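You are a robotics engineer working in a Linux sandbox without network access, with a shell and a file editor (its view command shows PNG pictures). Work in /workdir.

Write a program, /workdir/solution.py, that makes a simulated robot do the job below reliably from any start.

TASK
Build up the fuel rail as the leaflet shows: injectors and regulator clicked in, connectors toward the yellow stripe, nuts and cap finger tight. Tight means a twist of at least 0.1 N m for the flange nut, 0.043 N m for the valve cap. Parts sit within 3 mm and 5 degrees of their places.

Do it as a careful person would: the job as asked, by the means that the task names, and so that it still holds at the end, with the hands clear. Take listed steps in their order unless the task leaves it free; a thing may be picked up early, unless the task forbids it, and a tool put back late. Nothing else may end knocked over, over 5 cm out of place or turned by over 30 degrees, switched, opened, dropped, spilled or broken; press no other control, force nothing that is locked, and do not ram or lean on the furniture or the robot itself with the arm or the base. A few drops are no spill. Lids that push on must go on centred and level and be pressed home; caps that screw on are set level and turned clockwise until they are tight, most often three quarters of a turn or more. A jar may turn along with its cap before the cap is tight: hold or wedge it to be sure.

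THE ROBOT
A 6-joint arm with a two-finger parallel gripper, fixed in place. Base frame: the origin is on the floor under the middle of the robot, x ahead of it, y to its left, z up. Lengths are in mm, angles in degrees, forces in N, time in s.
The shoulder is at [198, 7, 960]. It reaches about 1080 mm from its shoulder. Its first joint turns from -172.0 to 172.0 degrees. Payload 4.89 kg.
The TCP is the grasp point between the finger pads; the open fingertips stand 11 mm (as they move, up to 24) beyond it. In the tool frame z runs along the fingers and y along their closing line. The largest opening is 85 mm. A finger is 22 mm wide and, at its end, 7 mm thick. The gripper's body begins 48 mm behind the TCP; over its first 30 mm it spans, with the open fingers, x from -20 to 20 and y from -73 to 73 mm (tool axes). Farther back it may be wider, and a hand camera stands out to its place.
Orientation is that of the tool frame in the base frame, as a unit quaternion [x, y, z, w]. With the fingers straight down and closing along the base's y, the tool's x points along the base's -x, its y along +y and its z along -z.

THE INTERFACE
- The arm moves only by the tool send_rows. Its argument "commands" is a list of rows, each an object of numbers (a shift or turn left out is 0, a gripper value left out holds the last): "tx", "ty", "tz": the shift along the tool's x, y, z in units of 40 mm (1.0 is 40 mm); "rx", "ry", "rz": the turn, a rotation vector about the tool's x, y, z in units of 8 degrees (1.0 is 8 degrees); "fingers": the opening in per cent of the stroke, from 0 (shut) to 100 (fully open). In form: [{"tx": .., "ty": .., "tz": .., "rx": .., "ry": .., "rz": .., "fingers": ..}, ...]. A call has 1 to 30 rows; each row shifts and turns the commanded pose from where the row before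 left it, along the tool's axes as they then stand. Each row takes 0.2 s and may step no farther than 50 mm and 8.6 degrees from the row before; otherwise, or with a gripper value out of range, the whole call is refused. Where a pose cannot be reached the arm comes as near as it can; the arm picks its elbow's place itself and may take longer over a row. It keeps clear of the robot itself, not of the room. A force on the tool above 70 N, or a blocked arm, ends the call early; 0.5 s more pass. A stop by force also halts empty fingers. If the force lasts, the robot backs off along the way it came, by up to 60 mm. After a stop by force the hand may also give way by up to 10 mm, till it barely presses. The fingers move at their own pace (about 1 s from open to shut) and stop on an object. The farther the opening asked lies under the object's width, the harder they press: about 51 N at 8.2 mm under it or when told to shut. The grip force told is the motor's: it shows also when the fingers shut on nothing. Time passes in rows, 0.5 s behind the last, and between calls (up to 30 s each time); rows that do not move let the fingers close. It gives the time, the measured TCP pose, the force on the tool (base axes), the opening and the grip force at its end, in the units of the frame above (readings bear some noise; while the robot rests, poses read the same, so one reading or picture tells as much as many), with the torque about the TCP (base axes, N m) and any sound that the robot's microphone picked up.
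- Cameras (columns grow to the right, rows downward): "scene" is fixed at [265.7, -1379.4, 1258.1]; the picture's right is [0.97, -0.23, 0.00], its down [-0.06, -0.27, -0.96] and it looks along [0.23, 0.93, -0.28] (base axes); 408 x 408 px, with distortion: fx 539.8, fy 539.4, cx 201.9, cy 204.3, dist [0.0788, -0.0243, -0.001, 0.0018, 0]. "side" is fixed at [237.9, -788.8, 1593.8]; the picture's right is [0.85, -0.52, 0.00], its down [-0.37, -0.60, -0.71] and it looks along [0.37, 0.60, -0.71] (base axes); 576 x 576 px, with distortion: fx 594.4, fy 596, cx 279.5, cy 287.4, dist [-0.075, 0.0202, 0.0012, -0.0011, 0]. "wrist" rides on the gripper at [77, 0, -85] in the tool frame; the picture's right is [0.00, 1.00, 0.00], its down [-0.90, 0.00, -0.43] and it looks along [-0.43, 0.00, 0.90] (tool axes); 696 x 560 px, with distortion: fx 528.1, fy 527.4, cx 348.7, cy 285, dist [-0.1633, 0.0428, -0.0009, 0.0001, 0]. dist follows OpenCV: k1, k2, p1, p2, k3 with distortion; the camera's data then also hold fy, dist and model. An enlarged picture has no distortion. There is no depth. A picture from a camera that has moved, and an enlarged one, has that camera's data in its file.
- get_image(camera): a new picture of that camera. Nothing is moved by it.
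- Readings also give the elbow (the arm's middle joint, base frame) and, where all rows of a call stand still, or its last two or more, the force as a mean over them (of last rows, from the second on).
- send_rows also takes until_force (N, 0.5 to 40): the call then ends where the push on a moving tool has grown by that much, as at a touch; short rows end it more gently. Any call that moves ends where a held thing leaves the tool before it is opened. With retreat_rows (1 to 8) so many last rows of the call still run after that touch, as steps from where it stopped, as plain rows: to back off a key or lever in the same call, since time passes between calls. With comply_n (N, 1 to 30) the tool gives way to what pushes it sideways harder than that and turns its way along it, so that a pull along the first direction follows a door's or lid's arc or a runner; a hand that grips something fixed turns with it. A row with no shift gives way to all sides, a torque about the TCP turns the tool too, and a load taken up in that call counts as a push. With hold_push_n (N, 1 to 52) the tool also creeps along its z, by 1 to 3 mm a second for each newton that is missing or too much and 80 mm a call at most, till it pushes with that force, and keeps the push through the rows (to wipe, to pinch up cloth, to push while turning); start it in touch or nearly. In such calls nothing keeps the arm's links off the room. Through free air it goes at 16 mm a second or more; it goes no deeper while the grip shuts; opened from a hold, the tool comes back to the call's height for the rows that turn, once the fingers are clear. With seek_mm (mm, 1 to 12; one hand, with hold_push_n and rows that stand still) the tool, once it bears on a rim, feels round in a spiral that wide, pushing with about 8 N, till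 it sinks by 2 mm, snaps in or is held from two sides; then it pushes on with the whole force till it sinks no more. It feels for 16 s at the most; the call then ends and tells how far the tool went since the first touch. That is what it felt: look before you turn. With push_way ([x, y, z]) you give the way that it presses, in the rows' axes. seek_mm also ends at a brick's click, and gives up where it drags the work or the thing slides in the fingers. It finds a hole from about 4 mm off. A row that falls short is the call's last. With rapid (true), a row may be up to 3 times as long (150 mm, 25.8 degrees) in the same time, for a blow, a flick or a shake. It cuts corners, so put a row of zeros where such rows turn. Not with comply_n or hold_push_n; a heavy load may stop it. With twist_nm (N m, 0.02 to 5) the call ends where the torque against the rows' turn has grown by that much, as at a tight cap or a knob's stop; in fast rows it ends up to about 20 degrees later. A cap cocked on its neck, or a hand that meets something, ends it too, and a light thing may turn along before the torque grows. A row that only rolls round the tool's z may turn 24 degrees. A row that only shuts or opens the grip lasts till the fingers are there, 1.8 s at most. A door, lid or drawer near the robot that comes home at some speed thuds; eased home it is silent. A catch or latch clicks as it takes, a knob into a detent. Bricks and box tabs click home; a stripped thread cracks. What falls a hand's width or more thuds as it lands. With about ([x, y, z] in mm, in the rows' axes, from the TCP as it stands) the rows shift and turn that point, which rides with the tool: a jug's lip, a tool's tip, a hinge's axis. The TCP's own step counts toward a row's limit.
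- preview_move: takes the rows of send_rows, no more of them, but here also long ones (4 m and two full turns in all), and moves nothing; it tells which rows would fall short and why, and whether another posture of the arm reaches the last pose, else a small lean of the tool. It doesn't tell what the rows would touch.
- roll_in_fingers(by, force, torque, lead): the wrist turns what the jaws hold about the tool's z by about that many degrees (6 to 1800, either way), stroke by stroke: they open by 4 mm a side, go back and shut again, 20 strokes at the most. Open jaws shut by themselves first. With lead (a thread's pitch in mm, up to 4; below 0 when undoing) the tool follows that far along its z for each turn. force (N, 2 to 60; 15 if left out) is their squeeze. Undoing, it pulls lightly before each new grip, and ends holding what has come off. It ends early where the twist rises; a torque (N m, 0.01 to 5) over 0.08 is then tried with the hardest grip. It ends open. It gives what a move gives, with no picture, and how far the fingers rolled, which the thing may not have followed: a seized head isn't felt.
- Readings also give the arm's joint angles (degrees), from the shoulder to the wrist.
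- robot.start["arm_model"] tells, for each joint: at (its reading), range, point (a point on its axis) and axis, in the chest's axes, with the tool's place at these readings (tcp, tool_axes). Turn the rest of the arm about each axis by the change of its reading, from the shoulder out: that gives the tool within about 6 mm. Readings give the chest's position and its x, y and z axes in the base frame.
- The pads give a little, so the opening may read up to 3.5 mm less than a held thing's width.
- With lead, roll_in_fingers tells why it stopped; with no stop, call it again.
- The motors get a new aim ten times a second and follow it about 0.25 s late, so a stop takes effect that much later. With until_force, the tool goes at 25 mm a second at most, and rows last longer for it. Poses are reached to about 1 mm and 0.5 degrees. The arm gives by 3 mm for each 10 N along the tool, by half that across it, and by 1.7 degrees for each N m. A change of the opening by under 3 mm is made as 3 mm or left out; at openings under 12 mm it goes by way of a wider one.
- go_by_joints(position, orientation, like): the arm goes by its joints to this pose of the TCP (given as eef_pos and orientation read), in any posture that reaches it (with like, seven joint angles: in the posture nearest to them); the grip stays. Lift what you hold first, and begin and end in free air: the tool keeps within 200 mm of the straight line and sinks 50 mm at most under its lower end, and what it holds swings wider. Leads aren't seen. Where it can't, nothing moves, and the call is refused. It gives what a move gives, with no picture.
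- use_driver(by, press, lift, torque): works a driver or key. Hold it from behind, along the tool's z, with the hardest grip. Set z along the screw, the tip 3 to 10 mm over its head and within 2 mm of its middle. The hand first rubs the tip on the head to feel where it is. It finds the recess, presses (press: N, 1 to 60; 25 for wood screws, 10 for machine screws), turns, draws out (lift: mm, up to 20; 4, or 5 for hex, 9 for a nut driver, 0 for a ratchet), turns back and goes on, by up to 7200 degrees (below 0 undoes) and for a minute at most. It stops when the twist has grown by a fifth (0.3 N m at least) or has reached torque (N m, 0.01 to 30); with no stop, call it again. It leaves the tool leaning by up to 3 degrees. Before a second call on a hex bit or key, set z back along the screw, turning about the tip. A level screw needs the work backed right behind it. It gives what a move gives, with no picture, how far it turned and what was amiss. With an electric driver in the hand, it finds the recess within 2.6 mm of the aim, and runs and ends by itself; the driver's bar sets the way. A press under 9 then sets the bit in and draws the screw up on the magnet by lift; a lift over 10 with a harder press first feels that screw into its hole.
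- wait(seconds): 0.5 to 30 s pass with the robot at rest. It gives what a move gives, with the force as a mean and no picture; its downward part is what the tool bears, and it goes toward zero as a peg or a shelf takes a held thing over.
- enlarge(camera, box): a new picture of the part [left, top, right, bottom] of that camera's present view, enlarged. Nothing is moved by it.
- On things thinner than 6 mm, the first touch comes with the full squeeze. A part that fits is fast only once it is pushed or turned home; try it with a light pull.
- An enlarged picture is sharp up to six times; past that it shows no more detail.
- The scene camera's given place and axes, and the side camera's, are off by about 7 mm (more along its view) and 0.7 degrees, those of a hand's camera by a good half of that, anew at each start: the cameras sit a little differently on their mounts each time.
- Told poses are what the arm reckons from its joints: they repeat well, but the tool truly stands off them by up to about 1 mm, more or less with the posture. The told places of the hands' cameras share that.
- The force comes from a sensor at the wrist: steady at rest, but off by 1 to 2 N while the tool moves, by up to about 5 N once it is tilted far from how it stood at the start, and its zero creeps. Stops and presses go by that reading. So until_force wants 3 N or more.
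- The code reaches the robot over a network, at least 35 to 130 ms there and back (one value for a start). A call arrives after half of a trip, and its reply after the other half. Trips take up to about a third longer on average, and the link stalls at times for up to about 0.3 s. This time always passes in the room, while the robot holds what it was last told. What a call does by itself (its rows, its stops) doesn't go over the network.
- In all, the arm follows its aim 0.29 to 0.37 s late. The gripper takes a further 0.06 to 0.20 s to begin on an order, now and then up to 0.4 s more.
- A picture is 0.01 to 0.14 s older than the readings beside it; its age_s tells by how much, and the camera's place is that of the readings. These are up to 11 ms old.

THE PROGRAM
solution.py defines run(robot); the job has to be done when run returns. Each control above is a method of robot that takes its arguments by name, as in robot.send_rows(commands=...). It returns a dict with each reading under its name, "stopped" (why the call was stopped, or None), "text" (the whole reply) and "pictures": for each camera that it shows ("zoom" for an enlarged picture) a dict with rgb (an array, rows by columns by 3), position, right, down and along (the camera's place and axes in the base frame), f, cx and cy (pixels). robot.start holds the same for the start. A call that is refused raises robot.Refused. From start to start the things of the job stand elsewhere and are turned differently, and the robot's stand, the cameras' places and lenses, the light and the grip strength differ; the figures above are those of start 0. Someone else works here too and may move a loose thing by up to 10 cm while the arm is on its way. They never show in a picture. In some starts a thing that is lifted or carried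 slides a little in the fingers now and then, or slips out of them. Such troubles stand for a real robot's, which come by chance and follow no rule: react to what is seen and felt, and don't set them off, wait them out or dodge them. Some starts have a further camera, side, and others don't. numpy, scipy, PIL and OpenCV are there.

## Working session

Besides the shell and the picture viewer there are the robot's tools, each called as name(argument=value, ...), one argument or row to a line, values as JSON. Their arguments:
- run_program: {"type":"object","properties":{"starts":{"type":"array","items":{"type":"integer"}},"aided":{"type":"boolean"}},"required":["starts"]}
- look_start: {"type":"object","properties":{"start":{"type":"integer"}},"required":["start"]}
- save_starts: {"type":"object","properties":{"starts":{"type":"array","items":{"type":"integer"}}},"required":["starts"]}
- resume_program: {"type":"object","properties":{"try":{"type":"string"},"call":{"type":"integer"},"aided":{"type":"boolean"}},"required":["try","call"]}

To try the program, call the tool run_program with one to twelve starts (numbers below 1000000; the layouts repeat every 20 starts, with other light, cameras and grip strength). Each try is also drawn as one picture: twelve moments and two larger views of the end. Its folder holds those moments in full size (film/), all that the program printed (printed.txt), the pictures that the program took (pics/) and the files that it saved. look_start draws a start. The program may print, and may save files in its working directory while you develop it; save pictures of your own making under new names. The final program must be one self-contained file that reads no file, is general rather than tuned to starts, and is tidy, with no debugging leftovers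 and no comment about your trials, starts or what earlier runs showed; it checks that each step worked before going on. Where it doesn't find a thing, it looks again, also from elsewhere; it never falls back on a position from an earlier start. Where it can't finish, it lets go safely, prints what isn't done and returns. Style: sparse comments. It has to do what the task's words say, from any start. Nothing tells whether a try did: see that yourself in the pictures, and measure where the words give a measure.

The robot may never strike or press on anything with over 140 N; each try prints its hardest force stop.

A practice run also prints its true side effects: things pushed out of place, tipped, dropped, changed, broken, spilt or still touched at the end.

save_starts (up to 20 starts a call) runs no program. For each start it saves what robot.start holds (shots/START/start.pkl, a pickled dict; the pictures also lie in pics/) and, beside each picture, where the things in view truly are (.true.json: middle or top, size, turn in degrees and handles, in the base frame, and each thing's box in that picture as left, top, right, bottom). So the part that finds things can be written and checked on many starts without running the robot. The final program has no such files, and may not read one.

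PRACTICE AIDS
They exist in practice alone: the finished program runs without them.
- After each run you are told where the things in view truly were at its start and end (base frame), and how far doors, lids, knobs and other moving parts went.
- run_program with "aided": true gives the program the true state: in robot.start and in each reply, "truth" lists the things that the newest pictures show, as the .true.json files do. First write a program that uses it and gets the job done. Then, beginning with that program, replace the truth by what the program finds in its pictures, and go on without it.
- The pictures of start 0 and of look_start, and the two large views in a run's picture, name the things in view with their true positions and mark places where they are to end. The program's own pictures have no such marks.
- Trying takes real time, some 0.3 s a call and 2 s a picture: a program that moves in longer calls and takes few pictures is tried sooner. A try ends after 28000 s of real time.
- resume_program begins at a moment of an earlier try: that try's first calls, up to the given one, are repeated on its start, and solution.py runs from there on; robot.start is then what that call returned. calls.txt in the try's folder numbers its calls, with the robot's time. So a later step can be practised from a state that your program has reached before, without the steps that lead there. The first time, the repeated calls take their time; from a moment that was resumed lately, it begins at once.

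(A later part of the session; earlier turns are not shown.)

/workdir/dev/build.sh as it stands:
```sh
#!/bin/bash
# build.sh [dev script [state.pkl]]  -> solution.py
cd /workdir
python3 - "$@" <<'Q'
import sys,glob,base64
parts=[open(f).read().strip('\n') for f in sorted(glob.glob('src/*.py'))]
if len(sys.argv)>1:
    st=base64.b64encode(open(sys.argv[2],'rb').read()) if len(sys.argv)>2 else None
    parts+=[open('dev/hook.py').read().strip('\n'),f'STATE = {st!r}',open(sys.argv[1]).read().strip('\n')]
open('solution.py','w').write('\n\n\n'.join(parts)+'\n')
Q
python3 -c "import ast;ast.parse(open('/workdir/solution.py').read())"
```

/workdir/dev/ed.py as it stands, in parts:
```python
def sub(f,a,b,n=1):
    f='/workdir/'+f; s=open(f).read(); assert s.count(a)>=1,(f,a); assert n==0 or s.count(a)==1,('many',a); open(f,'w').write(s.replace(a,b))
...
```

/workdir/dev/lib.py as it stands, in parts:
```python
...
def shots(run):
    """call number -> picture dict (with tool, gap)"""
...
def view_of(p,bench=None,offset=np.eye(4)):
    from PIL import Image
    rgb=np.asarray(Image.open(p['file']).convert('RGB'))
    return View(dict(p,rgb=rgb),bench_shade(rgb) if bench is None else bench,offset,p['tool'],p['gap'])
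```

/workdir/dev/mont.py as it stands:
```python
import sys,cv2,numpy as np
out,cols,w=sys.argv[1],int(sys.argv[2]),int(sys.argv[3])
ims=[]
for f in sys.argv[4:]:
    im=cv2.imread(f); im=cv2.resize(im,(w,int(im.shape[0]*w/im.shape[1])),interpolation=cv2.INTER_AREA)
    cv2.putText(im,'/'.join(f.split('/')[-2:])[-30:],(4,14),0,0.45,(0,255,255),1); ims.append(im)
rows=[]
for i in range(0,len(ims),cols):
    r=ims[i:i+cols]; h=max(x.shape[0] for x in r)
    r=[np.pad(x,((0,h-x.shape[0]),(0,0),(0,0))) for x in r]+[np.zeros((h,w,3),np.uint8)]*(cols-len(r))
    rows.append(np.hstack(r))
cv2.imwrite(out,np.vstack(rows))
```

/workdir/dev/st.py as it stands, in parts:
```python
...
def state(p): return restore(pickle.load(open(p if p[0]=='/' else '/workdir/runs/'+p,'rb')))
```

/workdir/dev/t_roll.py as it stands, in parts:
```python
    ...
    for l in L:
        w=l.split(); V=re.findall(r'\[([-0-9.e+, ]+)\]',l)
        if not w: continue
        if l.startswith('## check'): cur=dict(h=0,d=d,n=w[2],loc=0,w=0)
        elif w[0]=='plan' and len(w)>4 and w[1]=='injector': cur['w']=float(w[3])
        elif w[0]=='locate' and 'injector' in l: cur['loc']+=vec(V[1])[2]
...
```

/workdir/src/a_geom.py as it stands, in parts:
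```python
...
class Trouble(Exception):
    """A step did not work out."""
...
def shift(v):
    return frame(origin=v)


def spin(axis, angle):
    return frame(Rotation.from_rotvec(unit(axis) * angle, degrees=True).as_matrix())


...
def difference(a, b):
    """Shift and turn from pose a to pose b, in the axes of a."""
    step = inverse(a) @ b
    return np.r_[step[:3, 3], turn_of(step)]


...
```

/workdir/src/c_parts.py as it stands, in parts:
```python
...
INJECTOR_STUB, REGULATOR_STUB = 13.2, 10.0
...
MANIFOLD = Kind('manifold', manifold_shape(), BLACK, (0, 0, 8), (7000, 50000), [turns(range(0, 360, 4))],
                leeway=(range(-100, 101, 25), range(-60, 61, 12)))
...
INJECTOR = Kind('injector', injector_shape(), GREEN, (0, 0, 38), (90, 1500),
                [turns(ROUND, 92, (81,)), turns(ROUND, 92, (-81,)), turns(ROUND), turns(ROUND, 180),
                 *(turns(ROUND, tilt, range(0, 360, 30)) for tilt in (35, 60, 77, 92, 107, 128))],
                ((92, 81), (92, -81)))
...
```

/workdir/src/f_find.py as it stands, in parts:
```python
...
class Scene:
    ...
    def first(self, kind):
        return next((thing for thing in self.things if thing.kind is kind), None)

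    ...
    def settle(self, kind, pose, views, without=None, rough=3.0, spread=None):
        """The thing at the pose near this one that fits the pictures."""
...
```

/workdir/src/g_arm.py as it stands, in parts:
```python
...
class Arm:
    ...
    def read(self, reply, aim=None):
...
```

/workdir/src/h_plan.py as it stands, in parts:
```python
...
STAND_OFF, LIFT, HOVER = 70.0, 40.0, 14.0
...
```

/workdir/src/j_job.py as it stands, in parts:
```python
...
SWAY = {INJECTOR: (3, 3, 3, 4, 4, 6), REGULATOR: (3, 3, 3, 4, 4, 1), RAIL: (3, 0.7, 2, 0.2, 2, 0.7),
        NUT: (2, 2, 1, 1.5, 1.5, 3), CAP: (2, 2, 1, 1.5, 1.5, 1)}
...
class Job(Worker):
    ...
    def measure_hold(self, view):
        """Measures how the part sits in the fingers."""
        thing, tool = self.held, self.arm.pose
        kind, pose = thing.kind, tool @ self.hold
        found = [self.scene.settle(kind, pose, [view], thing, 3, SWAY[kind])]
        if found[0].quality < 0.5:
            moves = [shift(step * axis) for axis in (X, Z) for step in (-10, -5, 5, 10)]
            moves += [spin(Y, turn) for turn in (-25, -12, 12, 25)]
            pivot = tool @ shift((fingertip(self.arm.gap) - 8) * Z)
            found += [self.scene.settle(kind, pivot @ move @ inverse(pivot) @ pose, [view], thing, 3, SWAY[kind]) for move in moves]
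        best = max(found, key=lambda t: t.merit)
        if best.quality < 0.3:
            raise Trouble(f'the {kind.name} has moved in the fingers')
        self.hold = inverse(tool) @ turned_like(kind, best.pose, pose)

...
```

View /tmp/m.jpg

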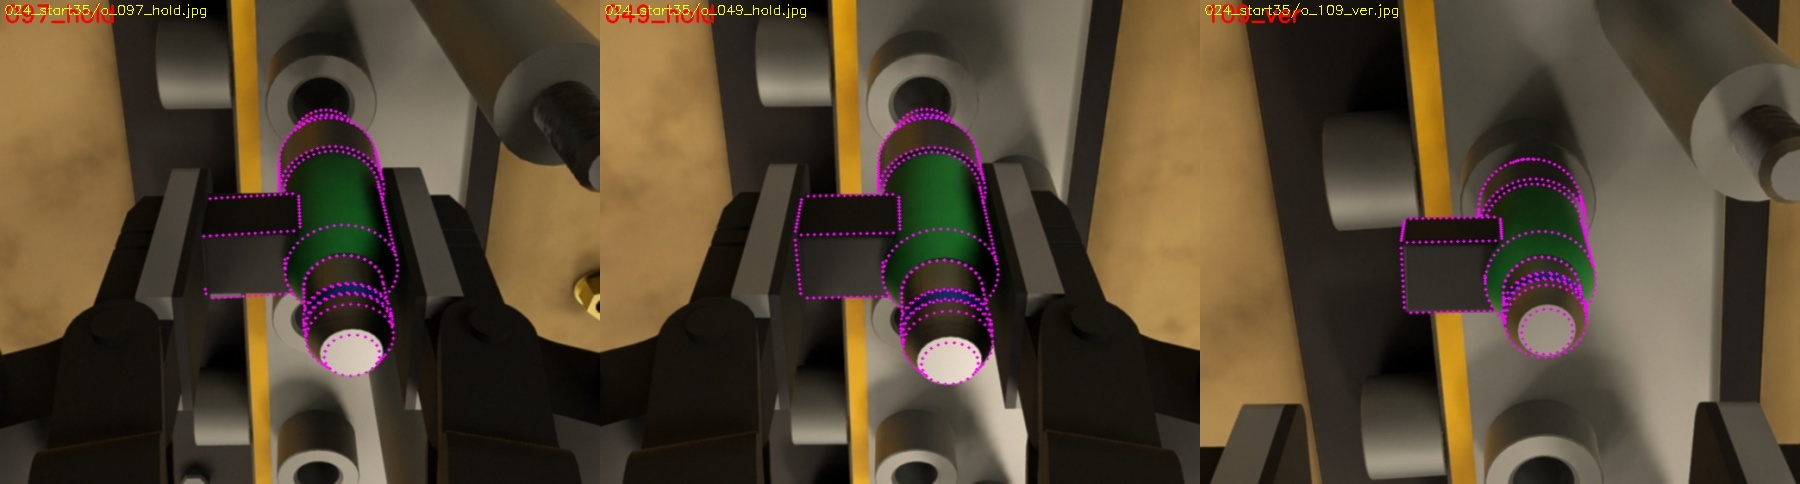

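```bash
cd /workdir && cat dev/st.py; sed -n 1,40p dev/t_rail.py; cat dev/ed.py
```

```text
exec(open('/workdir/dev/lib.py').read())
STATE=None
exec(open('/workdir/dev/hook.py').read().split("def picture(")[0])
LOG[0]=sys.stdout
def state(p): return restore(pickle.load(open(p if p[0]=='/' else '/workdir/runs/'+p,'rb')))
exec(open('/workdir/dev/st.py').read())
import glob,re
def cases(runs):
    for run in runs:
        sts=sorted(int(re.findall(r'state_(\d+)',f)[0]) for f in glob.glob(f'/workdir/runs/{run}/state_*.pkl'))
        if not sts: continue
        log=open(f'/workdir/runs/{run}/log.txt').read()
        locs=[int(n) for n in re.findall(r'locate (\d+) rail',log)]
        scans=[int(n) for n in re.findall(r'scan (\d+)',log)]
        job=state(f'{run}/state_{sts[0]}.pkl'); S=shots(run)
        rail=job.scene.first(RAIL)
        if rail is None: continue
        truth=rail.pose
        if run=='022_start25':
            v=view_of(S[26],job.bench,job.offset); truth=job.scene.rest(job.scene.settle(RAIL,shift([436.4,27.6,761.8])@spin(Z,-114)@shift(-RAIL.shape.middle),[v],rail,6),v).pose
        ns=[n for n,p in S.items() if n<=sts[0] and not p['zoom'] and n>5]+(locs[:1] if run!='022_start25' else locs[:3])
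        for n in ns:
            j=job if n<=sts[0] else state(f'{run}/state_{max(s for s in sts if s<n)}.pkl')
            v=view_of(S[n],j.bench,j.offset)
            pts=carry(truth,[(x,0,25) for x in range(-140,141,20)])
            vis=v.shows(v.project(pts))&(v.hand.cast(v.eye,unit(pts-v.eye))[0]>1e5)
            if vis.mean()>0.35: yield run,n,j,v,truth,vis.mean()
if __name__=='__main__':
    runs=sorted(os.path.basename(r) for p in sys.argv[1:] for r in glob.glob('/workdir/runs/'+p))
    for run,n,j,v,truth,vis in cases(runs):
        sc=j.scene; rail=sc.first(RAIL); t0=time.process_time()
        f=sc.spot(RAIL,v,rail,carry(truth,RAIL.shape.middle),RAIL.shape.radius+10)
        if not f: print(run,n,'vis %.2f'%vis,'none'); continue
        t=sc.rest(f[0],v); d,a=apart(RAIL,t.pose,truth)
        print(run,n,'vis %.2f dist %3.0f'%(vis,t.seen_from),'q %.2f c %.2f'%(t.quality,t.colours),'off %.1f %.1f'%(d,a),'%.1fs'%(time.process_time()-t0),'WRONG'*int(d>8 or a>5),flush=True)
def sub(f,a,b,n=1):
    f='/workdir/'+f; s=open(f).read(); assert s.count(a)>=1,(f,a); assert n==0 or s.count(a)==1,('many',a); open(f,'w').write(s.replace(a,b))
def between(f,a,b,new):
    f='/workdir/'+f; s=open(f).read(); i=s.index(a); j=s.index(b,i); open(f,'w').write(s[:i]+new+s[j:])
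A,B,C,D,E,F,G,H,I,J=['src/'+x+'.py' for x in 'a_geom b_solids c_parts d_kin e_vision f_find g_arm h_plan i_sight j_job'.split()]
```

```bash
cd /workdir && cat > dev/t_hold.py <<'E'
exec(open('/workdir/dev/st.py').read())
import glob,re
def vec(s): return np.array(s.replace(',',' ').split(),float)
out=[]
for d in sorted(glob.glob('/workdir/runs/024*')):
    run=os.path.basename(d); S=shots(run); cur=None
    for l in open(d+'/log.txt'):
        w=l.split(); V=re.findall(r'\[([-0-9.e+, ]+)\]',l)
        if not w: continue
        if l.startswith('## check'): cur=dict(n=int(w[2]),h=[])
        elif w[0]=='plan' and len(w)>4 and w[1]=='injector': cur['place']=vec(V[-1]); cur['w']=float(w[3])
        elif w[0]=='hold': cur['h'].append((int(w[1]),vec(V[2])[2]))
        elif w[0]=='verify' and 'injector' in l and V and len(cur['h'])==1:
            j=state(f"{run}/state_{cur['n']}.pkl"); n,h=cur['h'][0]; v=view_of(S[n],j.bench,j.offset)
            pose=shift((INJECTOR_STUB+HOVER)*Z)@j.scene.first(MANIFOLD).pose@shift(cur['place'])@spin(Z,-90)
            j.scene.things=[t for t in j.scene.things if t.kind is not INJECTOR or t.fitted]
            r=[]
            for s in (6,1,0.4,0.2):
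                t=j.scene.settle(INJECTOR,pose,[v],None,3,(3,3,3,4,4,s)); e=difference(pose,t.pose); r+=[e[5],t.quality]
            out.append([h,vec(V[0])[5],*r])
            if abs(h)>1.5: print(run,n,cur['w'],np.round(out[-1],2))
out=np.array(out); print(len(out),out.mean(0).round(2),out.std(0).round(2),out.min(0).round(2))
E
OMP_NUM_THREADS=1 timeout 500 python3 dev/t_hold.py
```

```text
024_start21 195 33.4 [-1.82 -1.16  1.77  0.56  1.    0.56  0.07  0.48  0.01  0.49]
024_start23 109 33.4 [ 1.61  1.1  -1.5   0.66 -0.25  0.67 -0.03  0.67 -0.01  0.67]
024_start30 188 33.4 [-1.64 -1.19  1.78  0.55  0.36  0.54  0.08  0.51  0.02  0.51]
024_start31 93 33.4 [-1.63 -0.72  1.74  0.54  0.49  0.54  0.09  0.51  0.02  0.49]
024_start34 203 33.4 [ 1.59  0.9  -1.69  0.65 -0.14  0.63 -0.05  0.62 -0.02  0.62]
024_start35 97 33.4 [-3.07 -3.05  2.93  0.55  0.44  0.55  0.14  0.54  0.04  0.54]
47 [-0.01  0.12  0.08  0.6   0.04  0.6   0.01  0.6   0.    0.6 ] [1.16 0.95 1.21 0.06 0.49 0.05 0.1  0.06 0.03 0.06] [-3.07 -3.05 -1.69  0.35 -0.66  0.44 -0.16  0.4  -0.04  0.4 ]
```

```bash
cd /workdir && python3 - <<'E'
exec(open('dev/ed.py').read())
sub(J,"""        found = [self.scene.settle(kind, pose, [view], thing, 3, SWAY[kind])]
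""","""        squared = kind is INJECTOR and abs(self.hold[1, 0]) > 0.998  # a pad lies flat on its connector
        sway = (*SWAY[kind][:5], 0.6) if squared else SWAY[kind]
        found = [self.scene.settle(kind, pose, [view], thing, 3, sway)]
""")
sub(J,"[view], thing, 3, SWAY[kind]) for move in moves]","[view], thing, 3, sway) for move in moves]")
E
cat dev/x_drop.py; cat src/c_parts.py | sed -n 150,255p
```

```text
_run, _Job = run, Job
DROPPED = {}
@wrapped(Job, 'offer')
def _(f, self, seat):
    kind = self.held.kind; rng = np.random.default_rng(int(abs(self.scene.first(MANIFOLD).pose[0, 3]) * 1000) % 100000 + len(DROPPED))
    if kind in DROP and kind not in DROPPED:
        DROPPED[kind] = 1; arm = self.arm
        goal = shift((seat.entry + HOVER) * Z) @ seat.pose @ inverse(self.hold)
        points = np.vstack([hand_shape(round(arm.gap)).points, carry(self.hold, kind.shape.points)])
        poses = self.planner.route(arm.aim, goal, points, self.scene.obstacles(self.held), True)
        arm.follow(poses[:max(1, min(int(rng.integers(2, 8)), len(poses) - 2))])
        if TILT and arm.gap > 6:
            axis = (arm.pose @ self.hold)[:3, 0] if kind is RAIL else heading(rng.uniform(0, 360))
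            for angle in (rng.choice([-50, -25, 25, 50, 60]), 0):
                tool = shift(arm.aim[:3, 3]) @ spin(axis, angle) @ shift(-arm.aim[:3, 3]) @ arm.aim
                if self.planner.kinematics.reaches(tool) and self.planner.room(tool, points, self.scene.obstacles(self.held)) > 10: break
            arm.slide(tool)
        say('  DROP', kind.name, carry(inverse(self.scene.first(MANIFOLD).pose), carry(arm.pose @ self.hold, kind.shape.middle)), 'lean', lean_of(arm.pose))
        arm.grip(min(arm.gap + 35, 85)); arm.wait(); arm.grip(0); self.check_hold()
    return f(self, seat)
DROP, TILT = (RAIL, NUT, CAP, REGULATOR), True
def run(robot):
    global Job
    job = begin(robot); Job = lambda r: job
    try: _run(job.robot)
    except Exception: print(traceback.format_exc()); say(traceback.format_exc())
    finally: Job = _Job
    print('robot time', job.robot.last['time_s'], 'calls', job.robot.n)
    s.turned([(39, -200), (39, -100)], BLACK)
    s.box((-56, -30), (-18, 18), (-123, -82), BLACK)
    s.box((-18, 18), (-18, 18), (-32, 2), BLACK, MOUNT)
    s.box((-10, 10), (18, 60), (-24, -10), BLACK, MOUNT)
    s.grain = 4
    return s.done()


def turns(yaws, tilt=0, rolls=(0,)):
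    return Rotation.from_euler('ZYZ', list(product(yaws, [tilt], rolls)), degrees=True).as_matrix()


def lying(tilt, roll, shape):
    """The pose in which a shape rests on a level top at the origin, tipped and rolled like this."""
    pose = spin(Y, tilt) @ spin(Z, roll) @ shift(-shape.middle)
    return shift(-carry(pose, shape.points)[:, 2].min() * Z) @ pose


@dataclass(eq=False)
class Kind:
    name: str
    shape: Shape
    mark: int           # the stuff by which it is spotted
    anchor: tuple       # the middle of that patch
    area: tuple         # the least and most that is seen of it, in mm2
    turns: list         # for each way in which it may rest, how it may be turned
    rests: tuple = ()   # tilts and rolls in which it can be let go on the bench; none if it is fixed
    period: int = 360   # it looks the same when turned by this about z; 0 if round
    leeway: tuple = ((0,), (0,))  # how far the patch's middle may lie off the anchor, along x and y
    sure: float = 0.4   # the least share of its edges that a picture has to show

    @property
    def rough(self):
        """How far off a first guess at its edges may be."""
        return 6 if self.shape.radius > 50 else 3

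    @property
    def close(self):
        """The camera's distance for a good look at it."""
        return max(230, 2.5 * self.shape.radius)

    @property
    def variants(self):
        """Small turns of it."""
        moves = [spin(axis, 10) for axis in (X, -X, Y, -Y)]
        moves += [spin(Z, roll) for roll in range(0, self.period or 1, 20 if self is NUT else 24)]
        return [shift(self.shape.middle * Z) @ move @ shift(-self.shape.middle * Z) for move in moves]


RAIL_ROLLS = (0, -47, 90, -160, 180)  # on its cups, on its ears, on its side, and on its port in two ways
ROUND = range(0, 360, 15)
SMALL_HOLES, LARGE_HOLES = ((0, 0),), tuple(product((-25, 25), (-30, 30)))
SMALL_TOP, LARGE_TOP = 17.7, 22.0
MANIFOLD = Kind('manifold', manifold_shape(), BLACK, (0, 0, 8), (7000, 50000), [turns(range(0, 360, 4))],
                leeway=(range(-100, 101, 25), range(-60, 61, 12)))
LARGE_BLOCK = Kind('injector block', block_shape(50, 55, LARGE_TOP, LARGE_HOLES, 7.7), WHITE, (0, 0, 22),
                   (5000, 18000), [turns(range(0, 180, 5))], period=180, leeway=((-20, 0, 20),) * 2)
SMALL_BLOCK = Kind('regulator block', block_shape(30, 30, SMALL_TOP, SMALL_HOLES, 7), WHITE, (0, 0, 18),
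                   (1800, 6000), [turns(range(0, 180, 5))], period=180, leeway=((-10, 0, 10),) * 2)
LEAFLET = Kind('leaflet', leaflet_shape(), STEEL, (0, 0, 0), (0, 0), [])
INJECTOR = Kind('injector', injector_shape(), GREEN, (0, 0, 38), (90, 1500),
                [turns(ROUND, 92, (81,)), turns(ROUND, 92, (-81,)), turns(ROUND), turns(ROUND, 180),
                 *(turns(ROUND, tilt, range(0, 360, 30)) for tilt in (35, 60, 77, 92, 107, 128))],
                ((92, 81), (92, -81)))
RAIL = Kind('rail', rail_shape(), STEEL, (0, 0, 26), (2000, 14000),
            [turns(range(0, 360, 3)) @ spin(X, roll)[:3, :3] for roll in RAIL_ROLLS],
            ((0, 0), (35, 90), (125, 90)), leeway=(range(-90, 91, 30), (0,)), sure=0.22)
REGULATOR = Kind('regulator', regulator_shape(), BRASS, (0, 0, 25), (450, 2400),
                 [*(turns(range(yaw, yaw + 40, 10), 90) for yaw in range(0, 360, 40)),
                  *(turns(ROUND, tilt) for tilt in (0, 45, 68, 112, 140))], ((90, 0),), period=0)
NUT = Kind('flange nut', nut_shape(), BRASS, (0, 0, 5), (45, 480),
           [turns(range(0, 60, 10)), turns(range(0, 60, 10), 180), turns(ROUND, 104, (30,))],
           ((0, 0), (104, 30), (180, 0)), period=60)
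CAP = Kind('valve cap', cap_shape(), BLUE, (0, 0, 8), (110, 520),
           [turns([0]), turns([0], 180), turns(ROUND, 90)], ((0, 0), (90, 0), (180, 0)), period=0)
NEEDED = {INJECTOR: 4, RAIL: 1, NUT: 2, REGULATOR: 1, CAP: 1}  # in the leaflet's order


@dataclass(eq=False)
class Thing:
    kind: Kind
    pose: np.ndarray
    quality: float = 0.0  # the share of its edges that the pictures showed
    edges: float = 0.0    # how many were sought
    colours: float = 1.0  # how well its patch of colour has the right outline
    seen_from: float = np.inf
    seat: object = None   # where it was put
    fitted: bool = False
    tried: tuple = ()     # the grasps that came to nothing
    eyes: tuple = ()      # from where it was measured since it was last put down

    @property
    def middle(self):
        return carry(self.pose, self.kind.shape.middle)

    @property
    def solids(self):
        return self.kind.shape.solids.at(self.pose)

    @property
    def vague(self):
        return self.seen_from > self.kind.close + 70

    @property
    def merit(self):
        return self.quality ** 2 * self.edges ** 0.7 * self.colours ** 3
```

```bash
cd /workdir && python3 dev/sum.py 024 2>&1 | awk '/== 024_start/{f=($0~/start(30|36|37)/)} f' | cut -c1-220 | grep -v "inj w33 0/0>mani left.*\*$" | grep -v "bloc left[-0-9./]*$"
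```

```text
== 024_start36
survey scan(blo.98 cap.79 nut.86) scan(rai.63 reg.79 inj.85 inj.8 inj.43 nut.85) scan(blo.99 inj.75)
45 inj w33 0/0>mani left0.4/1.0 * ver(q0.77 z0.5 r1)
67 inj w14 8/0>mani left0.3/-0.3 ver(q0.79 z0.5 r0) *
97 inj w34 32/60>bloc loc100(q0.62 12mm 64d) hold109(q0.64 [-1 -1  0] [-4  0  1]) left0.6/-0.4
116 inj w33 0/0>mani left0.1/1.2 * ver(q0.79 z0.7 r1)
136 inj w33 31/60>bloc loc139(q0.81 12mm 112d) left0.3/-0.2
181 rai w22 0/0>mani left0.5/0.4 ver(q0.48 z0.2)
202 nut w13 0/0>mani PUSH left0.6/7.7 ver(q0.9 z0.5) rolled 2162
235 nut w13 0/0>mani PUSH left0.4/7.4 ver(q0.92 z0.9) rolled 2162
267 reg w37 33/60>bloc !!Trouble the regulator is not where the fingers sought it
277 reg w37 33/60>bloc loc279(q0.05 0mm 0d) !!Trouble the regulator is not where it was
279 reg w37 30/60>bloc scan(reg.78) left0.0/1.3
298 reg w37 0/0>rail left0.2/1.3 ver(q0.61 z1.5) *
326 cap w16 0/0>rail PUSH left0.2/2.5 ver(q0.85 z0.1) rolled 1033
== 024_start30
survey scan(blo.0 cap.79 nut.78 nut.78) scan(rai.61 reg.82 inj.75 inj.76) scan(blo.99 inj.78 inj.78)
24 inj w14 33/60>bloc hold33(q0.33 [0 0 0] [0 0 0]) !!Trouble the injector has moved in the fingers
33 inj w33 0/0>mani left0.2/0.6 * ver(q0.73 z-0.4 r-1)
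148 inj w33 1/16>bench hold159(q0.79 [0 0 4] [2 0 1]) left0.5/-0.4
180 inj w33 0/0>mani left0.5/1.0 * ver(q0.71 z-0.2 r-1)
199 rai w22 0/0>mani loc202(q0.41 0mm 0d) left0.2/0.7 ver(q0.71 z0.7)
220 nut w13 0/0>mani PUSH left0.6/7.1 ver(q0.84 z0.4) rolled 2162
253 nut w13 0/0>mani STOP259:stopped in row 3: the held thing left the tool; the commanded pose is  !!Trouble the flange nut is not in the fingers
260 nut w13 0/0>mani scan(nut.94) loc265(q0.94 0mm 10d) loc268(q0.94 1mm 180d) PUSH left0.3/7.1 ver(q0.88 z0.2) rolled 2162
301 reg w37 33/60>bloc !!Trouble the regulator sits badly in the fingers
312 reg w37 0/0>rail STOP325:stopped in row 3: the held thing left the tool; the commanded pose is  !!Trouble the regulator is not in the fingers
326 reg w37 0/0>rail scan(reg.67) left0.5/1.6 * ver(q0.57 z0.4)
349 cap w16 0/0>rail PUSH left0.6/2.3 ver(q0.87 z0.2) rolled 1029
== 024_start37
survey scan(blo.0 cap.92 nut.73 nut.81) scan(reg.8 inj.77 inj.75 inj.73 inj.76) scan(blo.99 rai.57)
159 inj w34 2/2>bench hold170(q0.8 [ 0 -1  0] [-5  0  0]) left0.7/0.5
221 rai w22 0/0>mani left0.3/1.4 ver(q0.7 z0.3)
242 nut w13 0/0>mani PUSH left0.4/6.7 ver(q0.82 z0.8) rolled 2178
275 nut w13 15/15>bench !!Trouble there is no free way for the arm
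283 nut w13 0/0>mani PUSH left0.3/7.6 ver(q0.88 z1.3) rolled 2160
322 reg w37 1/1>bench left0.2/-0.1
356 reg w37 0/0>rail left0.3/1.3 ver(q0.6 z1.7) *
384 cap w16 15/15>bench loc387(q0.82 2mm 9d) hold394(q0.45 [ 2  0 -1] [ 0 25 -2]) hold396(q0.43 [0 0 0] [0 0 0]) left0.6/3.2
402 cap w16 0/0>rail loc404(q0.72 9mm 0d) PUSH left0.1/2.7 ver(q0.83 z0.1) rolled 1037
```

```bash
cd /workdir && awk '/## checkpoint 24/{f=1} /## checkpoint 53/{f=0} f' runs/024_start30/log.txt | head -34 | cut -c1-200; echo; awk '/## checkpoint 301/{f=1} /## checkpoint 326/{f=0} f' runs/024_start30/log.txt | cut -c1-200; python3 dev/mont.py /tmp/m.jpg 3 600 runs/024_start30/o_033_hold.jpg runs/024_start38/o_034_hold.jpg runs/024_start30/o_31*hold.jpg
```

```text
## checkpoint 24
  plan injector w 13.5 at [-5.89 22.   70.53] leans 33 60 open 22.5 27.5 injector block [-25.   30.    8.8] 0.7s
  plan injector w 13.5 at [-5.89 22.   70.53] leans 33 60 open 22.5 27.5 injector block [-25.   30.    8.8] 0.2s
25 72.3 rows commands=[22.5] -> [598.6, 278.3, 1169.2] F [-0.1, -1.1, 0.5] gap 22.9 0.1  | 
26 75.3 rows commands=11 -> [637.0, 325.4, 830.3] F [-0.4, 0.7, 0.1] gap 22.9 0.1  | 
  locate 27 injector q 0.71 moved [-0.12 -1.22  0.  ] [ 0.02 -0.11  0.  ] foot 738.4 tilt 92.0 4.9s
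  plan injector w 13.5 at [-5.89 22.   70.53] leans 33 60 open 22.5 27.5 injector block [-25.   30.    8.8] 0.2s
28 81.8 rows commands=3 -> [639.7, 313.5, 813.5] F [-0.2, 0.3, 0.5] gap 22.9 0.0  | 
29 84.7 rows commands=4 until_force=8 -> [646.4, 287.2, 770.8] F [0.1, 0.7, -0.4] gap 22.9 0.0  | 
30 86.2 rows commands=[0.0] -> [646.4, 287.2, 770.9] F [0.3, 0.8, 0.1] gap 12.4 47.0  | 
31 87.4 rows commands=3 -> [646.6, 287.4, 810.6] F [0.0, 0.6, -1.1] gap 12.4 46.9  | 
32 93.5 rows commands=26 -> [536.6, 292.6, 845.4] F [-0.9, 1.9, -1.2] gap 12.4 46.7  | 
  hold 33 q 0.33 shift [0. 0. 0.] foot [0. 0. 0.] turn [0. 0. 0.]
#! Trouble the injector has moved in the fingers
## checkpoint 33
34 98.0 rows commands=3 until_force=30 -> [536.4, 292.5, 885.1] F [-1.0, 1.5, -2.0] gap 12.4 47.0  | 
35 105.4 rows commands=30 -> [525.5, -489.4, 834.0] F [-0.8, 0.6, -1.2] gap 12.4 46.9  | 
36 107.4 rows commands=4 until_force=5 -> [525.3, -489.1, 810.8] F [-0.4, 0.3, 0.1] gap 12.4 46.7 STOP | stopped in row 3: touch
37 109.0 wait seconds=1.0 -> [525.3, -489.1, 810.8] F [-0.6, 0.5, -0.3] gap 12.4 46.5  | 
38 110.2 rows commands=[22.4] -> [526.0, -490.1, 810.8] F [-0.7, 0.5, -0.7] gap 22.3 0.1  | 
39 111.3 rows commands=5 -> [546.2, -494.8, 823.3] F [-0.7, 0.9, -1.2] gap 22.3 0.0  | out of reach, approached as far as the arm can: row 2 (row 2: joint 3 at its end (1 is at the shoulder); short by
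  plan injector w 33.4 at [ 7.2  -0.   53.94] leans 0 0 open 47.4 47.4 manifold [105.    0.   38.8] 0.3s
  plan injector w 33.4 at [ 7.2  -0.   53.94] leans 0 0 open 47.4 47.4 manifold [105.    0.   38.8] 0.3s
40 113.2 rows commands=[47.4] -> [545.9, -494.6, 823.3] F [-0.3, 0.8, -1.0] gap 47.2 0.2  | 
41 116.5 rows commands=13 -> [499.7, -489.1, 863.0] F [0.7, -0.4, 0.4] gap 47.2 0.2  | 
  locate 42 injector q 0.73 moved [ 1.8  -0.66 -0.02] [0.12 0.09 3.09] foot 738.4 tilt 0.0 3.8s
  plan injector w 33.4 at [ 7.2  -0.   53.94] leans 0 0 open 47.4 47.4 manifold [105.    0.   38.8] 0.2s
43 121.9 rows commands=3 -> [501.3, -489.5, 843.0] F [0.1, -0.4, 1.1] gap 47.2 0.1  | 
44 124.8 rows commands=4 until_force=8 -> [501.5, -489.9, 792.5] F [0.2, -0.4, 0.9] gap 47.2 0.1  | 
45 126.3 rows commands=[0.0] -> [501.6, -489.9, 792.6] F [0.3, -0.1, 1.0] gap 33.7 47.0  | 
46 127.5 rows commands=3 -> [501.7, -489.9, 832.5] F [0.7, -0.3, -0.1] gap 33.7 46.9  | 
47 130.3 rows commands=10 -> [552.8, -174.8, 859.3] F [0.2, -0.3, 0.1] gap 33.7 46.9  | 
  hold 48 q 0.56 shift [-0.53  0.1  -0.56] foot [-0.51  0.09 -0.55] turn [0.03 0.16 0.66]
  host 49 manifold q 0.88 [ 0.52 -0.41  0.56 -0.    0.    0.02] z 739.00

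## checkpoint 301
  plan regulator w 37 at [-15.11  -4.05  34.03] leans 33 60 open 51 51 regulator block [0.  0.  7.7] 0.2s
  plan regulator w 37 at [-15.11  -4.05  34.03] leans 33 60 open 51 51 regulator block [0.  0.  7.7] 0.1s
302 919.1 rows commands=[51.0] -> [588.3, 0.2, 966.5] F [0.5, 0.0, 0.4] gap 51.1 0.0  | 
303 923.1 rows commands=16 -> [411.4, -141.7, 831.0] F [0.4, 1.1, 0.4] gap 51.1 0.1  | 
  locate 304 regulator q 0.60 moved [ 0.21 -1.36 -0.  ] [ 0.02 -0.   -0.  ] foot 738.4 tilt 90.0 2.0s
  plan regulator w 37 at [-15.11  -4.05  34.03] leans 33 60 open 51 51 regulator block [0.  0.  7.7] 0.1s
305 926.5 rows commands=3 -> [413.1, -154.1, 813.7] F [-0.1, 1.4, 0.8] gap 51.1 0.0  | 
306 929.4 rows commands=4 until_force=8 -> [418.5, -181.3, 771.7] F [0.4, 1.0, 1.0] gap 51.1 0.1  | 
307 930.9 rows commands=[0.0] -> [418.5, -181.3, 771.7] F [0.0, 1.2, 1.2] gap 35.6 46.7  | 
308 932.2 rows commands=3 -> [418.4, -181.2, 811.6] F [0.4, 1.1, -1.2] gap 35.6 46.5  | 
309 939.0 rows commands=30 -> [597.4, -333.3, 933.4] F [-0.4, 1.5, -0.3] gap 35.6 46.8  | 
310 940.7 rows commands=5 -> [597.2, -333.0, 803.6] F [-0.1, 0.7, -0.3] gap 35.6 47.6  | 
  hold 311 q 0.67 shift [ 1.51 -0.4  -0.12] foot [ 1.08 -0.46 -0.9 ] turn [ 0.06 -2.06  0.11]
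  host 312 regulator block q 1.00 [ 0.03 -1.06  0.01  0.   -0.   -0.09] z 738.45
#! Trouble the regulator sits badly in the fingers
## checkpoint 312
313 943.6 rows commands=3 until_force=30 -> [596.7, -332.3, 844.0] F [-0.1, 1.0, -0.7] gap 35.6 47.3  | 
314 946.0 rows commands=6 -> [546.7, -482.9, 797.0] F [0.2, 1.3, -0.4] gap 35.6 46.7  | 
315 948.0 rows commands=4 until_force=5 -> [546.9, -482.8, 772.1] F [-0.2, 1.0, 1.4] gap 35.6 47.2 STOP | stopped in row 3: touch
316 949.6 wait seconds=1.0 -> [546.9, -482.8, 772.1] F [0.0, 0.8, 0.7] gap 35.6 46.8  | 
317 950.7 rows commands=[45.6] -> [546.8, -482.8, 772.1] F [0.1, 1.2, 0.5] gap 45.5 0.1  | 
318 952.4 rows commands=5 -> [494.7, -453.0, 807.0] F [0.4, 0.7, 0.2] gap 45.5 0.1  | 
  plan regulator w 37 at [ 0.    0.   37.56] leans 2 0 open 51 51 rail [125.    0.   36.8] 0.1s
  plan regulator w 37 at [ 0.    0.   37.56] leans 2 0 open 51 51 rail [125.    0.   36.8] 0.1s
319 953.7 rows commands=[51.0] -> [494.8, -453.0, 807.0] F [0.6, 0.8, 0.3] gap 50.8 0.1  | 
320 957.0 rows commands=13 -> [564.2, -492.2, 846.2] F [0.1, 0.4, 1.0] gap 50.8 0.0  | 
  locate 321 regulator q 0.73 moved [-2.19  1.43 -0.13] [ 0.52 -2.14 -0.01] foot 738.4 tilt 0.0 1.6s
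  plan regulator w 37 at [ 0.    0.   37.56] leans 0 0 open 51 51 rail [125.    0.   36.8] 0.1s
322 960.0 rows commands=3 -> [558.7, -488.8, 826.6] F [0.6, -0.1, 1.3] gap 50.8 0.0  | 
323 962.9 rows commands=4 until_force=8 -> [558.8, -488.9, 776.0] F [0.3, 0.3, 1.4] gap 50.8 0.1  | 
324 964.4 rows commands=[0.0] -> [558.8, -488.9, 776.1] F [0.5, 0.7, 1.6] gap 35.6 46.4  | 
325 965.6 rows commands=3 -> [558.6, -488.6, 816.6] F [0.0, 0.3, 0.4] gap 1.3 1.1 STOP | stopped in row 3: the held thing left the tool; the commanded pose is now the measured one
326 967.2 wait seconds=1.0 -> [558.6, -488.6, 816.4] F [-0.1, 0.5, 0.4] gap 0.0 34.5  | 
#! Trouble the regulator is not in the fingers
```

```bash
cd /workdir && awk '/## checkpoint 267/{f=1} /## checkpoint 298/{f=0} f' runs/024_start36/log.txt | cut -c1-200 | head -40; echo;  awk '/## checkpoint 275/{f=1} /## checkpoint 322/{f=0} f' runs/024_start37/log.txt | cut -c1-200 | head -40
```

```text
## checkpoint 267
  plan regulator w 37 at [-16.94  -4.54  39.74] leans 33 60 open 51 51 regulator block [0.  0.  7.7] 0.3s
  plan regulator w 37 at [-16.94  -4.54  39.74] leans 33 60 open 51 51 regulator block [0.  0.  7.7] 0.3s
268 836.6 rows commands=[51.0] -> [738.3, 200.2, 967.7] F [-0.2, -0.8, -0.7] gap 51.3 0.0  | 
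269 839.6 rows commands=11 -> [676.2, -85.6, 832.1] F [0.3, -1.1, -0.7] gap 51.3 0.1  | 
  locate 270 regulator q 0.79 moved [-0.36  0.91 -0.  ] [-0.1  0.  -0. ] foot 738.7 tilt 90.0 1.6s
  plan regulator w 37 at [-16.78  -4.5   35.03] leans 33 60 open 51 51 regulator block [0.  0.  7.7] 0.5s
271 847.5 rows commands=25 -> [671.9, -83.5, 833.1] F [0.2, -0.6, -0.7] gap 51.3 0.0  | 
  locate 272 regulator q 0.62 moved [-0.76 -0.05  0.  ] [-0.03  0.   -0.  ] foot 738.7 tilt 90.0 1.5s
  plan regulator w 37 at [-16.78  -4.5   35.03] leans 33 60 open 51 51 regulator block [0.  0.  7.7] 0.5s
273 850.8 rows commands=3 -> [661.8, -76.9, 816.3] F [0.4, -0.6, -0.3] gap 51.3 0.0  | 
274 853.7 rows commands=4 until_force=8 -> [639.4, -60.3, 774.7] F [0.3, -0.9, -0.4] gap 51.3 0.2  | 
275 855.3 rows commands=[0.0] -> [639.5, -60.3, 774.8] F [0.2, -1.2, -0.4] gap 0.0 34.2  | 
276 857.0 rows commands=[51.0] -> [639.5, -60.3, 774.8] F [0.2, -0.9, -0.7] gap 51.3 0.1  | 
277 858.7 rows commands=5 -> [670.7, -83.3, 832.9] F [0.0, -1.2, -0.8] gap 51.3 0.1  | 
#! Trouble the regulator is not where the fingers sought it
## checkpoint 277
  plan regulator w 37 at [-16.94  -4.54  39.74] leans 33 60 open 51 51 regulator block [0.  0.  7.7] 0.5s
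  plan regulator w 37 at [-16.94  -4.54  39.74] leans 33 60 open 51 51 regulator block [0.  0.  7.7] 0.5s
278 865.6 rows commands=26 -> [674.7, -84.5, 833.2] F [-0.2, -0.5, -1.0] gap 51.3 0.0  | 
  locate 279 regulator q 0.05 moved [0. 0. 0.] [0. 0. 0.] foot 738.7 tilt 90.0 0.8s
#! Trouble the regulator is not where it was
## checkpoint 279
280 868.7 rows commands=7 -> [668.0, -53.5, 1050.3] F [-0.1, -0.9, 0.2] gap 51.3 0.0  | 
  scan 282 new [('regulator', np.float64(0.78))] gone [] 1.4s
  plan regulator w 37 at [-13.47   0.    32.78] leans 30 60 open 51 51 regulator block [0.  0.  7.7] 0.3s
  plan regulator w 37 at [-13.47   0.    32.78] leans 30 60 open 51 51 regulator block [0.  0.  7.7] 0.3s
283 875.9 rows commands=22 -> [590.8, -40.5, 831.1] F [0.6, -0.6, -0.5] gap 51.3 0.1  | 
  locate 284 regulator q 0.58 moved [-1.06  0.35  0.  ] [-0.18 -0.    0.  ] foot 738.7 tilt 90.0 2.0s
  plan regulator w 37 at [-13.47   0.    32.78] leans 30 60 open 51 51 regulator block [0.  0.  7.7] 0.3s
285 879.4 rows commands=3 -> [581.4, -34.0, 814.2] F [0.1, -1.2, -0.5] gap 51.3 0.1  | 
286 882.3 rows commands=4 until_force=8 -> [560.4, -20.7, 770.9] F [0.6, -1.0, -0.6] gap 51.3 0.1  | 
287 884.4 rows commands=[0.0] -> [560.5, -20.8, 771.1] F [-0.1, -0.7, 2.5] gap 36.7 43.9  | 
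288 885.8 rows commands=4 -> [560.3, -20.4, 810.9] F [0.1, -0.9, -1.2] gap 36.7 44.1  | 
289 892.6 rows commands=30 -> [739.7, -131.5, 841.2] F [0.0, 1.6, -3.9] gap 36.7 43.8  | 
290 894.3 rows commands=5 -> [756.4, -153.8, 803.4] F [1.1, 1.3, -4.0] gap 36.7 43.8  | 
  hold 291 q 0.63 shift [ 0.88 -0.62 -1.16] foot [ 1.07 -0.97 -0.83] turn [0.4  0.85 0.69]
  host 292 regulator block q 0.82 [ 0.51 -0.08  0.04 -0.   -0.    0.03] z 738.70
293 895.7 rows commands=2 -> [756.8, -152.8, 798.2] F [1.1, 1.4, -3.8] gap 36.7 44.1  | 
294 897.0 rows commands=3 -> [757.0, -152.4, 790.8] F [0.8, 1.5, -4.2] gap 36.7 44.1  | 

## checkpoint 275
  plan flange nut w 13 at [-5.04  8.72 28.14] leans 15 15 open 27 27 manifold [-240.      0.      0.05] 0.4s
  plan flange nut w 13 at [-5.04  8.72 28.14] leans 15 15 open 27 27 manifold [-240.      0.      0.05] 0.4s
276 717.1 rows commands=11 -> [902.8, -356.4, 865.3] F [-0.1, -0.8, 0.9] gap 27.1 0.0  | 
  locate 277 flange nut q 0.92 moved [0.18 0.31 0.  ] [0.   0.   0.44] foot 738.7 tilt 0.0 0.6s
  plan flange nut w 13 at [-5.04  8.72 28.14] leans 15 15 open 27 27 manifold [-240.      0.      0.05] 0.4s
278 719.8 rows commands=4 -> [906.1, -345.9, 834.8] F [0.8, -0.3, 0.3] gap 27.1 0.1  | 
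  locate 279 flange nut q 0.93 moved [-0.13  0.26  0.  ] [ 0.    0.   -0.04] foot 738.7 tilt 0.0 1.0s
  plan flange nut w 13 at [-5.04  8.72 28.14] leans 15 15 open 27 27 manifold [-240.      0.      0.05] 0.4s
280 722.5 rows commands=2 -> [911.1, -346.8, 815.4] F [0.3, -0.6, 0.1] gap 27.1 0.1  | 
281 725.5 rows commands=4 until_force=8 -> [923.6, -351.3, 766.9] F [0.9, -0.3, 0.4] gap 27.1 0.1  | 
282 727.1 rows commands=[0.0] -> [923.6, -351.3, 766.9] F [0.4, -0.1, 0.5] gap 12.9 39.0  | 
283 728.5 rows commands=3 -> [923.5, -350.9, 806.6] F [0.7, -0.4, 0.1] gap 12.9 39.2  | 
#! Trouble there is no free way for the arm
## checkpoint 283
284 737.9 rows commands=4 until_force=30 -> [923.5, -351.2, 847.1] F [0.4, -0.7, -0.5] gap 12.9 38.7  | 
285 742.0 rows commands=15 -> [635.6, -402.4, 791.8] F [0.8, -0.3, 0.1] gap 12.9 39.0  | 
286 744.1 rows commands=4 until_force=5 -> [635.9, -402.9, 767.0] F [0.3, -0.3, 1.2] gap 12.9 38.5 STOP | stopped in row 3: touch
287 745.8 wait seconds=1.0 -> [635.9, -402.8, 767.0] F [0.2, -0.4, 1.1] gap 12.9 38.7  | 
288 747.0 rows commands=[22.9] -> [635.9, -402.9, 767.0] F [0.2, -0.2, 0.4] gap 23.2 0.0  | 
289 748.7 rows commands=5 -> [618.6, -406.4, 834.7] F [0.6, -0.8, -0.1] gap 23.2 0.0  | 
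  plan flange nut w 13 at [ 0.   -0.   27.49] leans 0 0 open 27 27 manifold [-70.   28.  129.8] 0.1s
  plan flange nut w 13 at [ 0.   -0.   27.49] leans 0 0 open 27 27 manifold [-70.   28.  129.8] 0.1s
290 750.6 rows commands=[27.0] -> [618.2, -406.4, 834.5] F [0.5, -0.5, 0.5] gap 27.1 0.2  | 
291 752.0 rows commands=3 -> [645.5, -400.8, 835.6] F [-0.1, -0.3, -0.2] gap 27.1 0.0  | 
  locate 292 flange nut q 0.88 moved [-0.7   0.27 -0.  ] [-0.15  0.08  0.39] foot 738.7 tilt 0.0 0.9s
  plan flange nut w 13 at [ 0.   -0.   27.49] leans 0 0 open 27 27 manifold [-70.   28.  129.8] 0.1s
293 754.5 rows commands=3 -> [644.8, -400.4, 816.2] F [0.5, -0.2, 0.1] gap 27.1 0.0  | 
294 757.5 rows commands=4 until_force=8 -> [644.8, -400.1, 766.4] F [0.4, -0.1, 0.6] gap 27.1 0.1  | 
295 758.9 rows commands=[0.0] -> [644.8, -400.1, 766.4] F [0.4, -0.3, 0.7] gap 12.9 38.5  | 
296 760.3 rows commands=3 -> [644.6, -399.9, 806.2] F [0.5, -0.1, -0.1] gap 12.9 38.2  | 
297 764.0 rows commands=14 -> [787.4, -149.3, 919.8] F [0.7, -0.4, 0.2] gap 12.9 39.1  | 
  hold 298 q 0.83 shift [ 0.05 -0.9  -0.21] foot [-0.01 -0.89 -0.21] turn [-0.11 -0.7   0.18]
  host 299 manifold q 0.76 [ 0.61 -0.34  0.07  0.    0.   -0.01] z 739.16
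300 765.9 rows commands=2 -> [787.3, -150.9, 916.2] F [0.0, -0.2, 0.1] gap 12.9 38.8  | 
301 767.2 rows commands=3 -> [787.2, -151.0, 909.0] F [0.4, 0.0, 0.3] gap 12.9 39.3  | 
  above [-0.29  0.32 12.59] lean 0.5
302 768.5 rows commands=2 until_force=5 -> [787.5, -151.0, 904.0] F [-0.3, 0.3, 0.7] gap 12.9 38.3 STOP | stopped in row 1: touch
303 770.9 rows commands=8 hold_push_n=6 -> [787.5, -151.0, 904.0] F [-1.2, 0.5, 6.4] gap 12.9 38.4  | 
  left [0.01 0.32 7.59]
```

View /tmp/m.jpg

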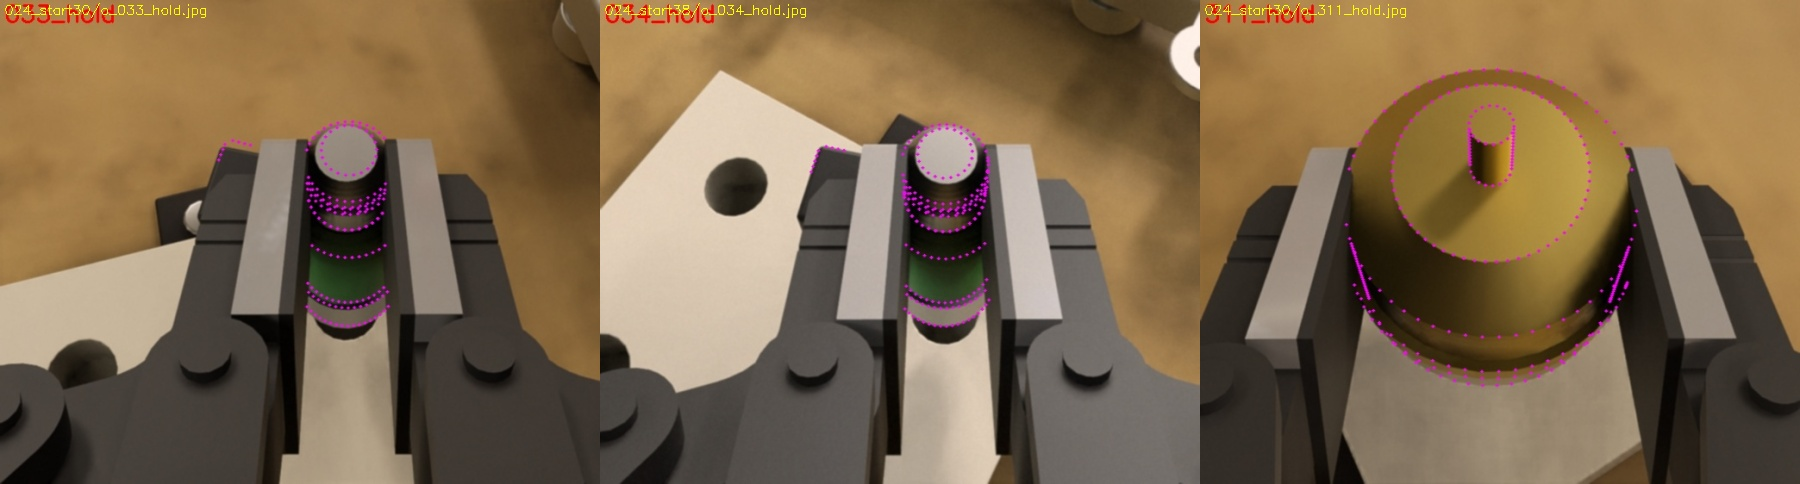

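```bash
cd /workdir && python3 - <<'E'
exec(open('dev/ed.py').read())
sub(J,"""        if best.quality < 0.3:
            raise Trouble(f'the {kind.name} has moved""","""        if best.quality < 0.25:
            raise Trouble(f'the {kind.name} has moved""")
E
dev/build.sh dev/x_drop.py
```

```text
(no output)
```

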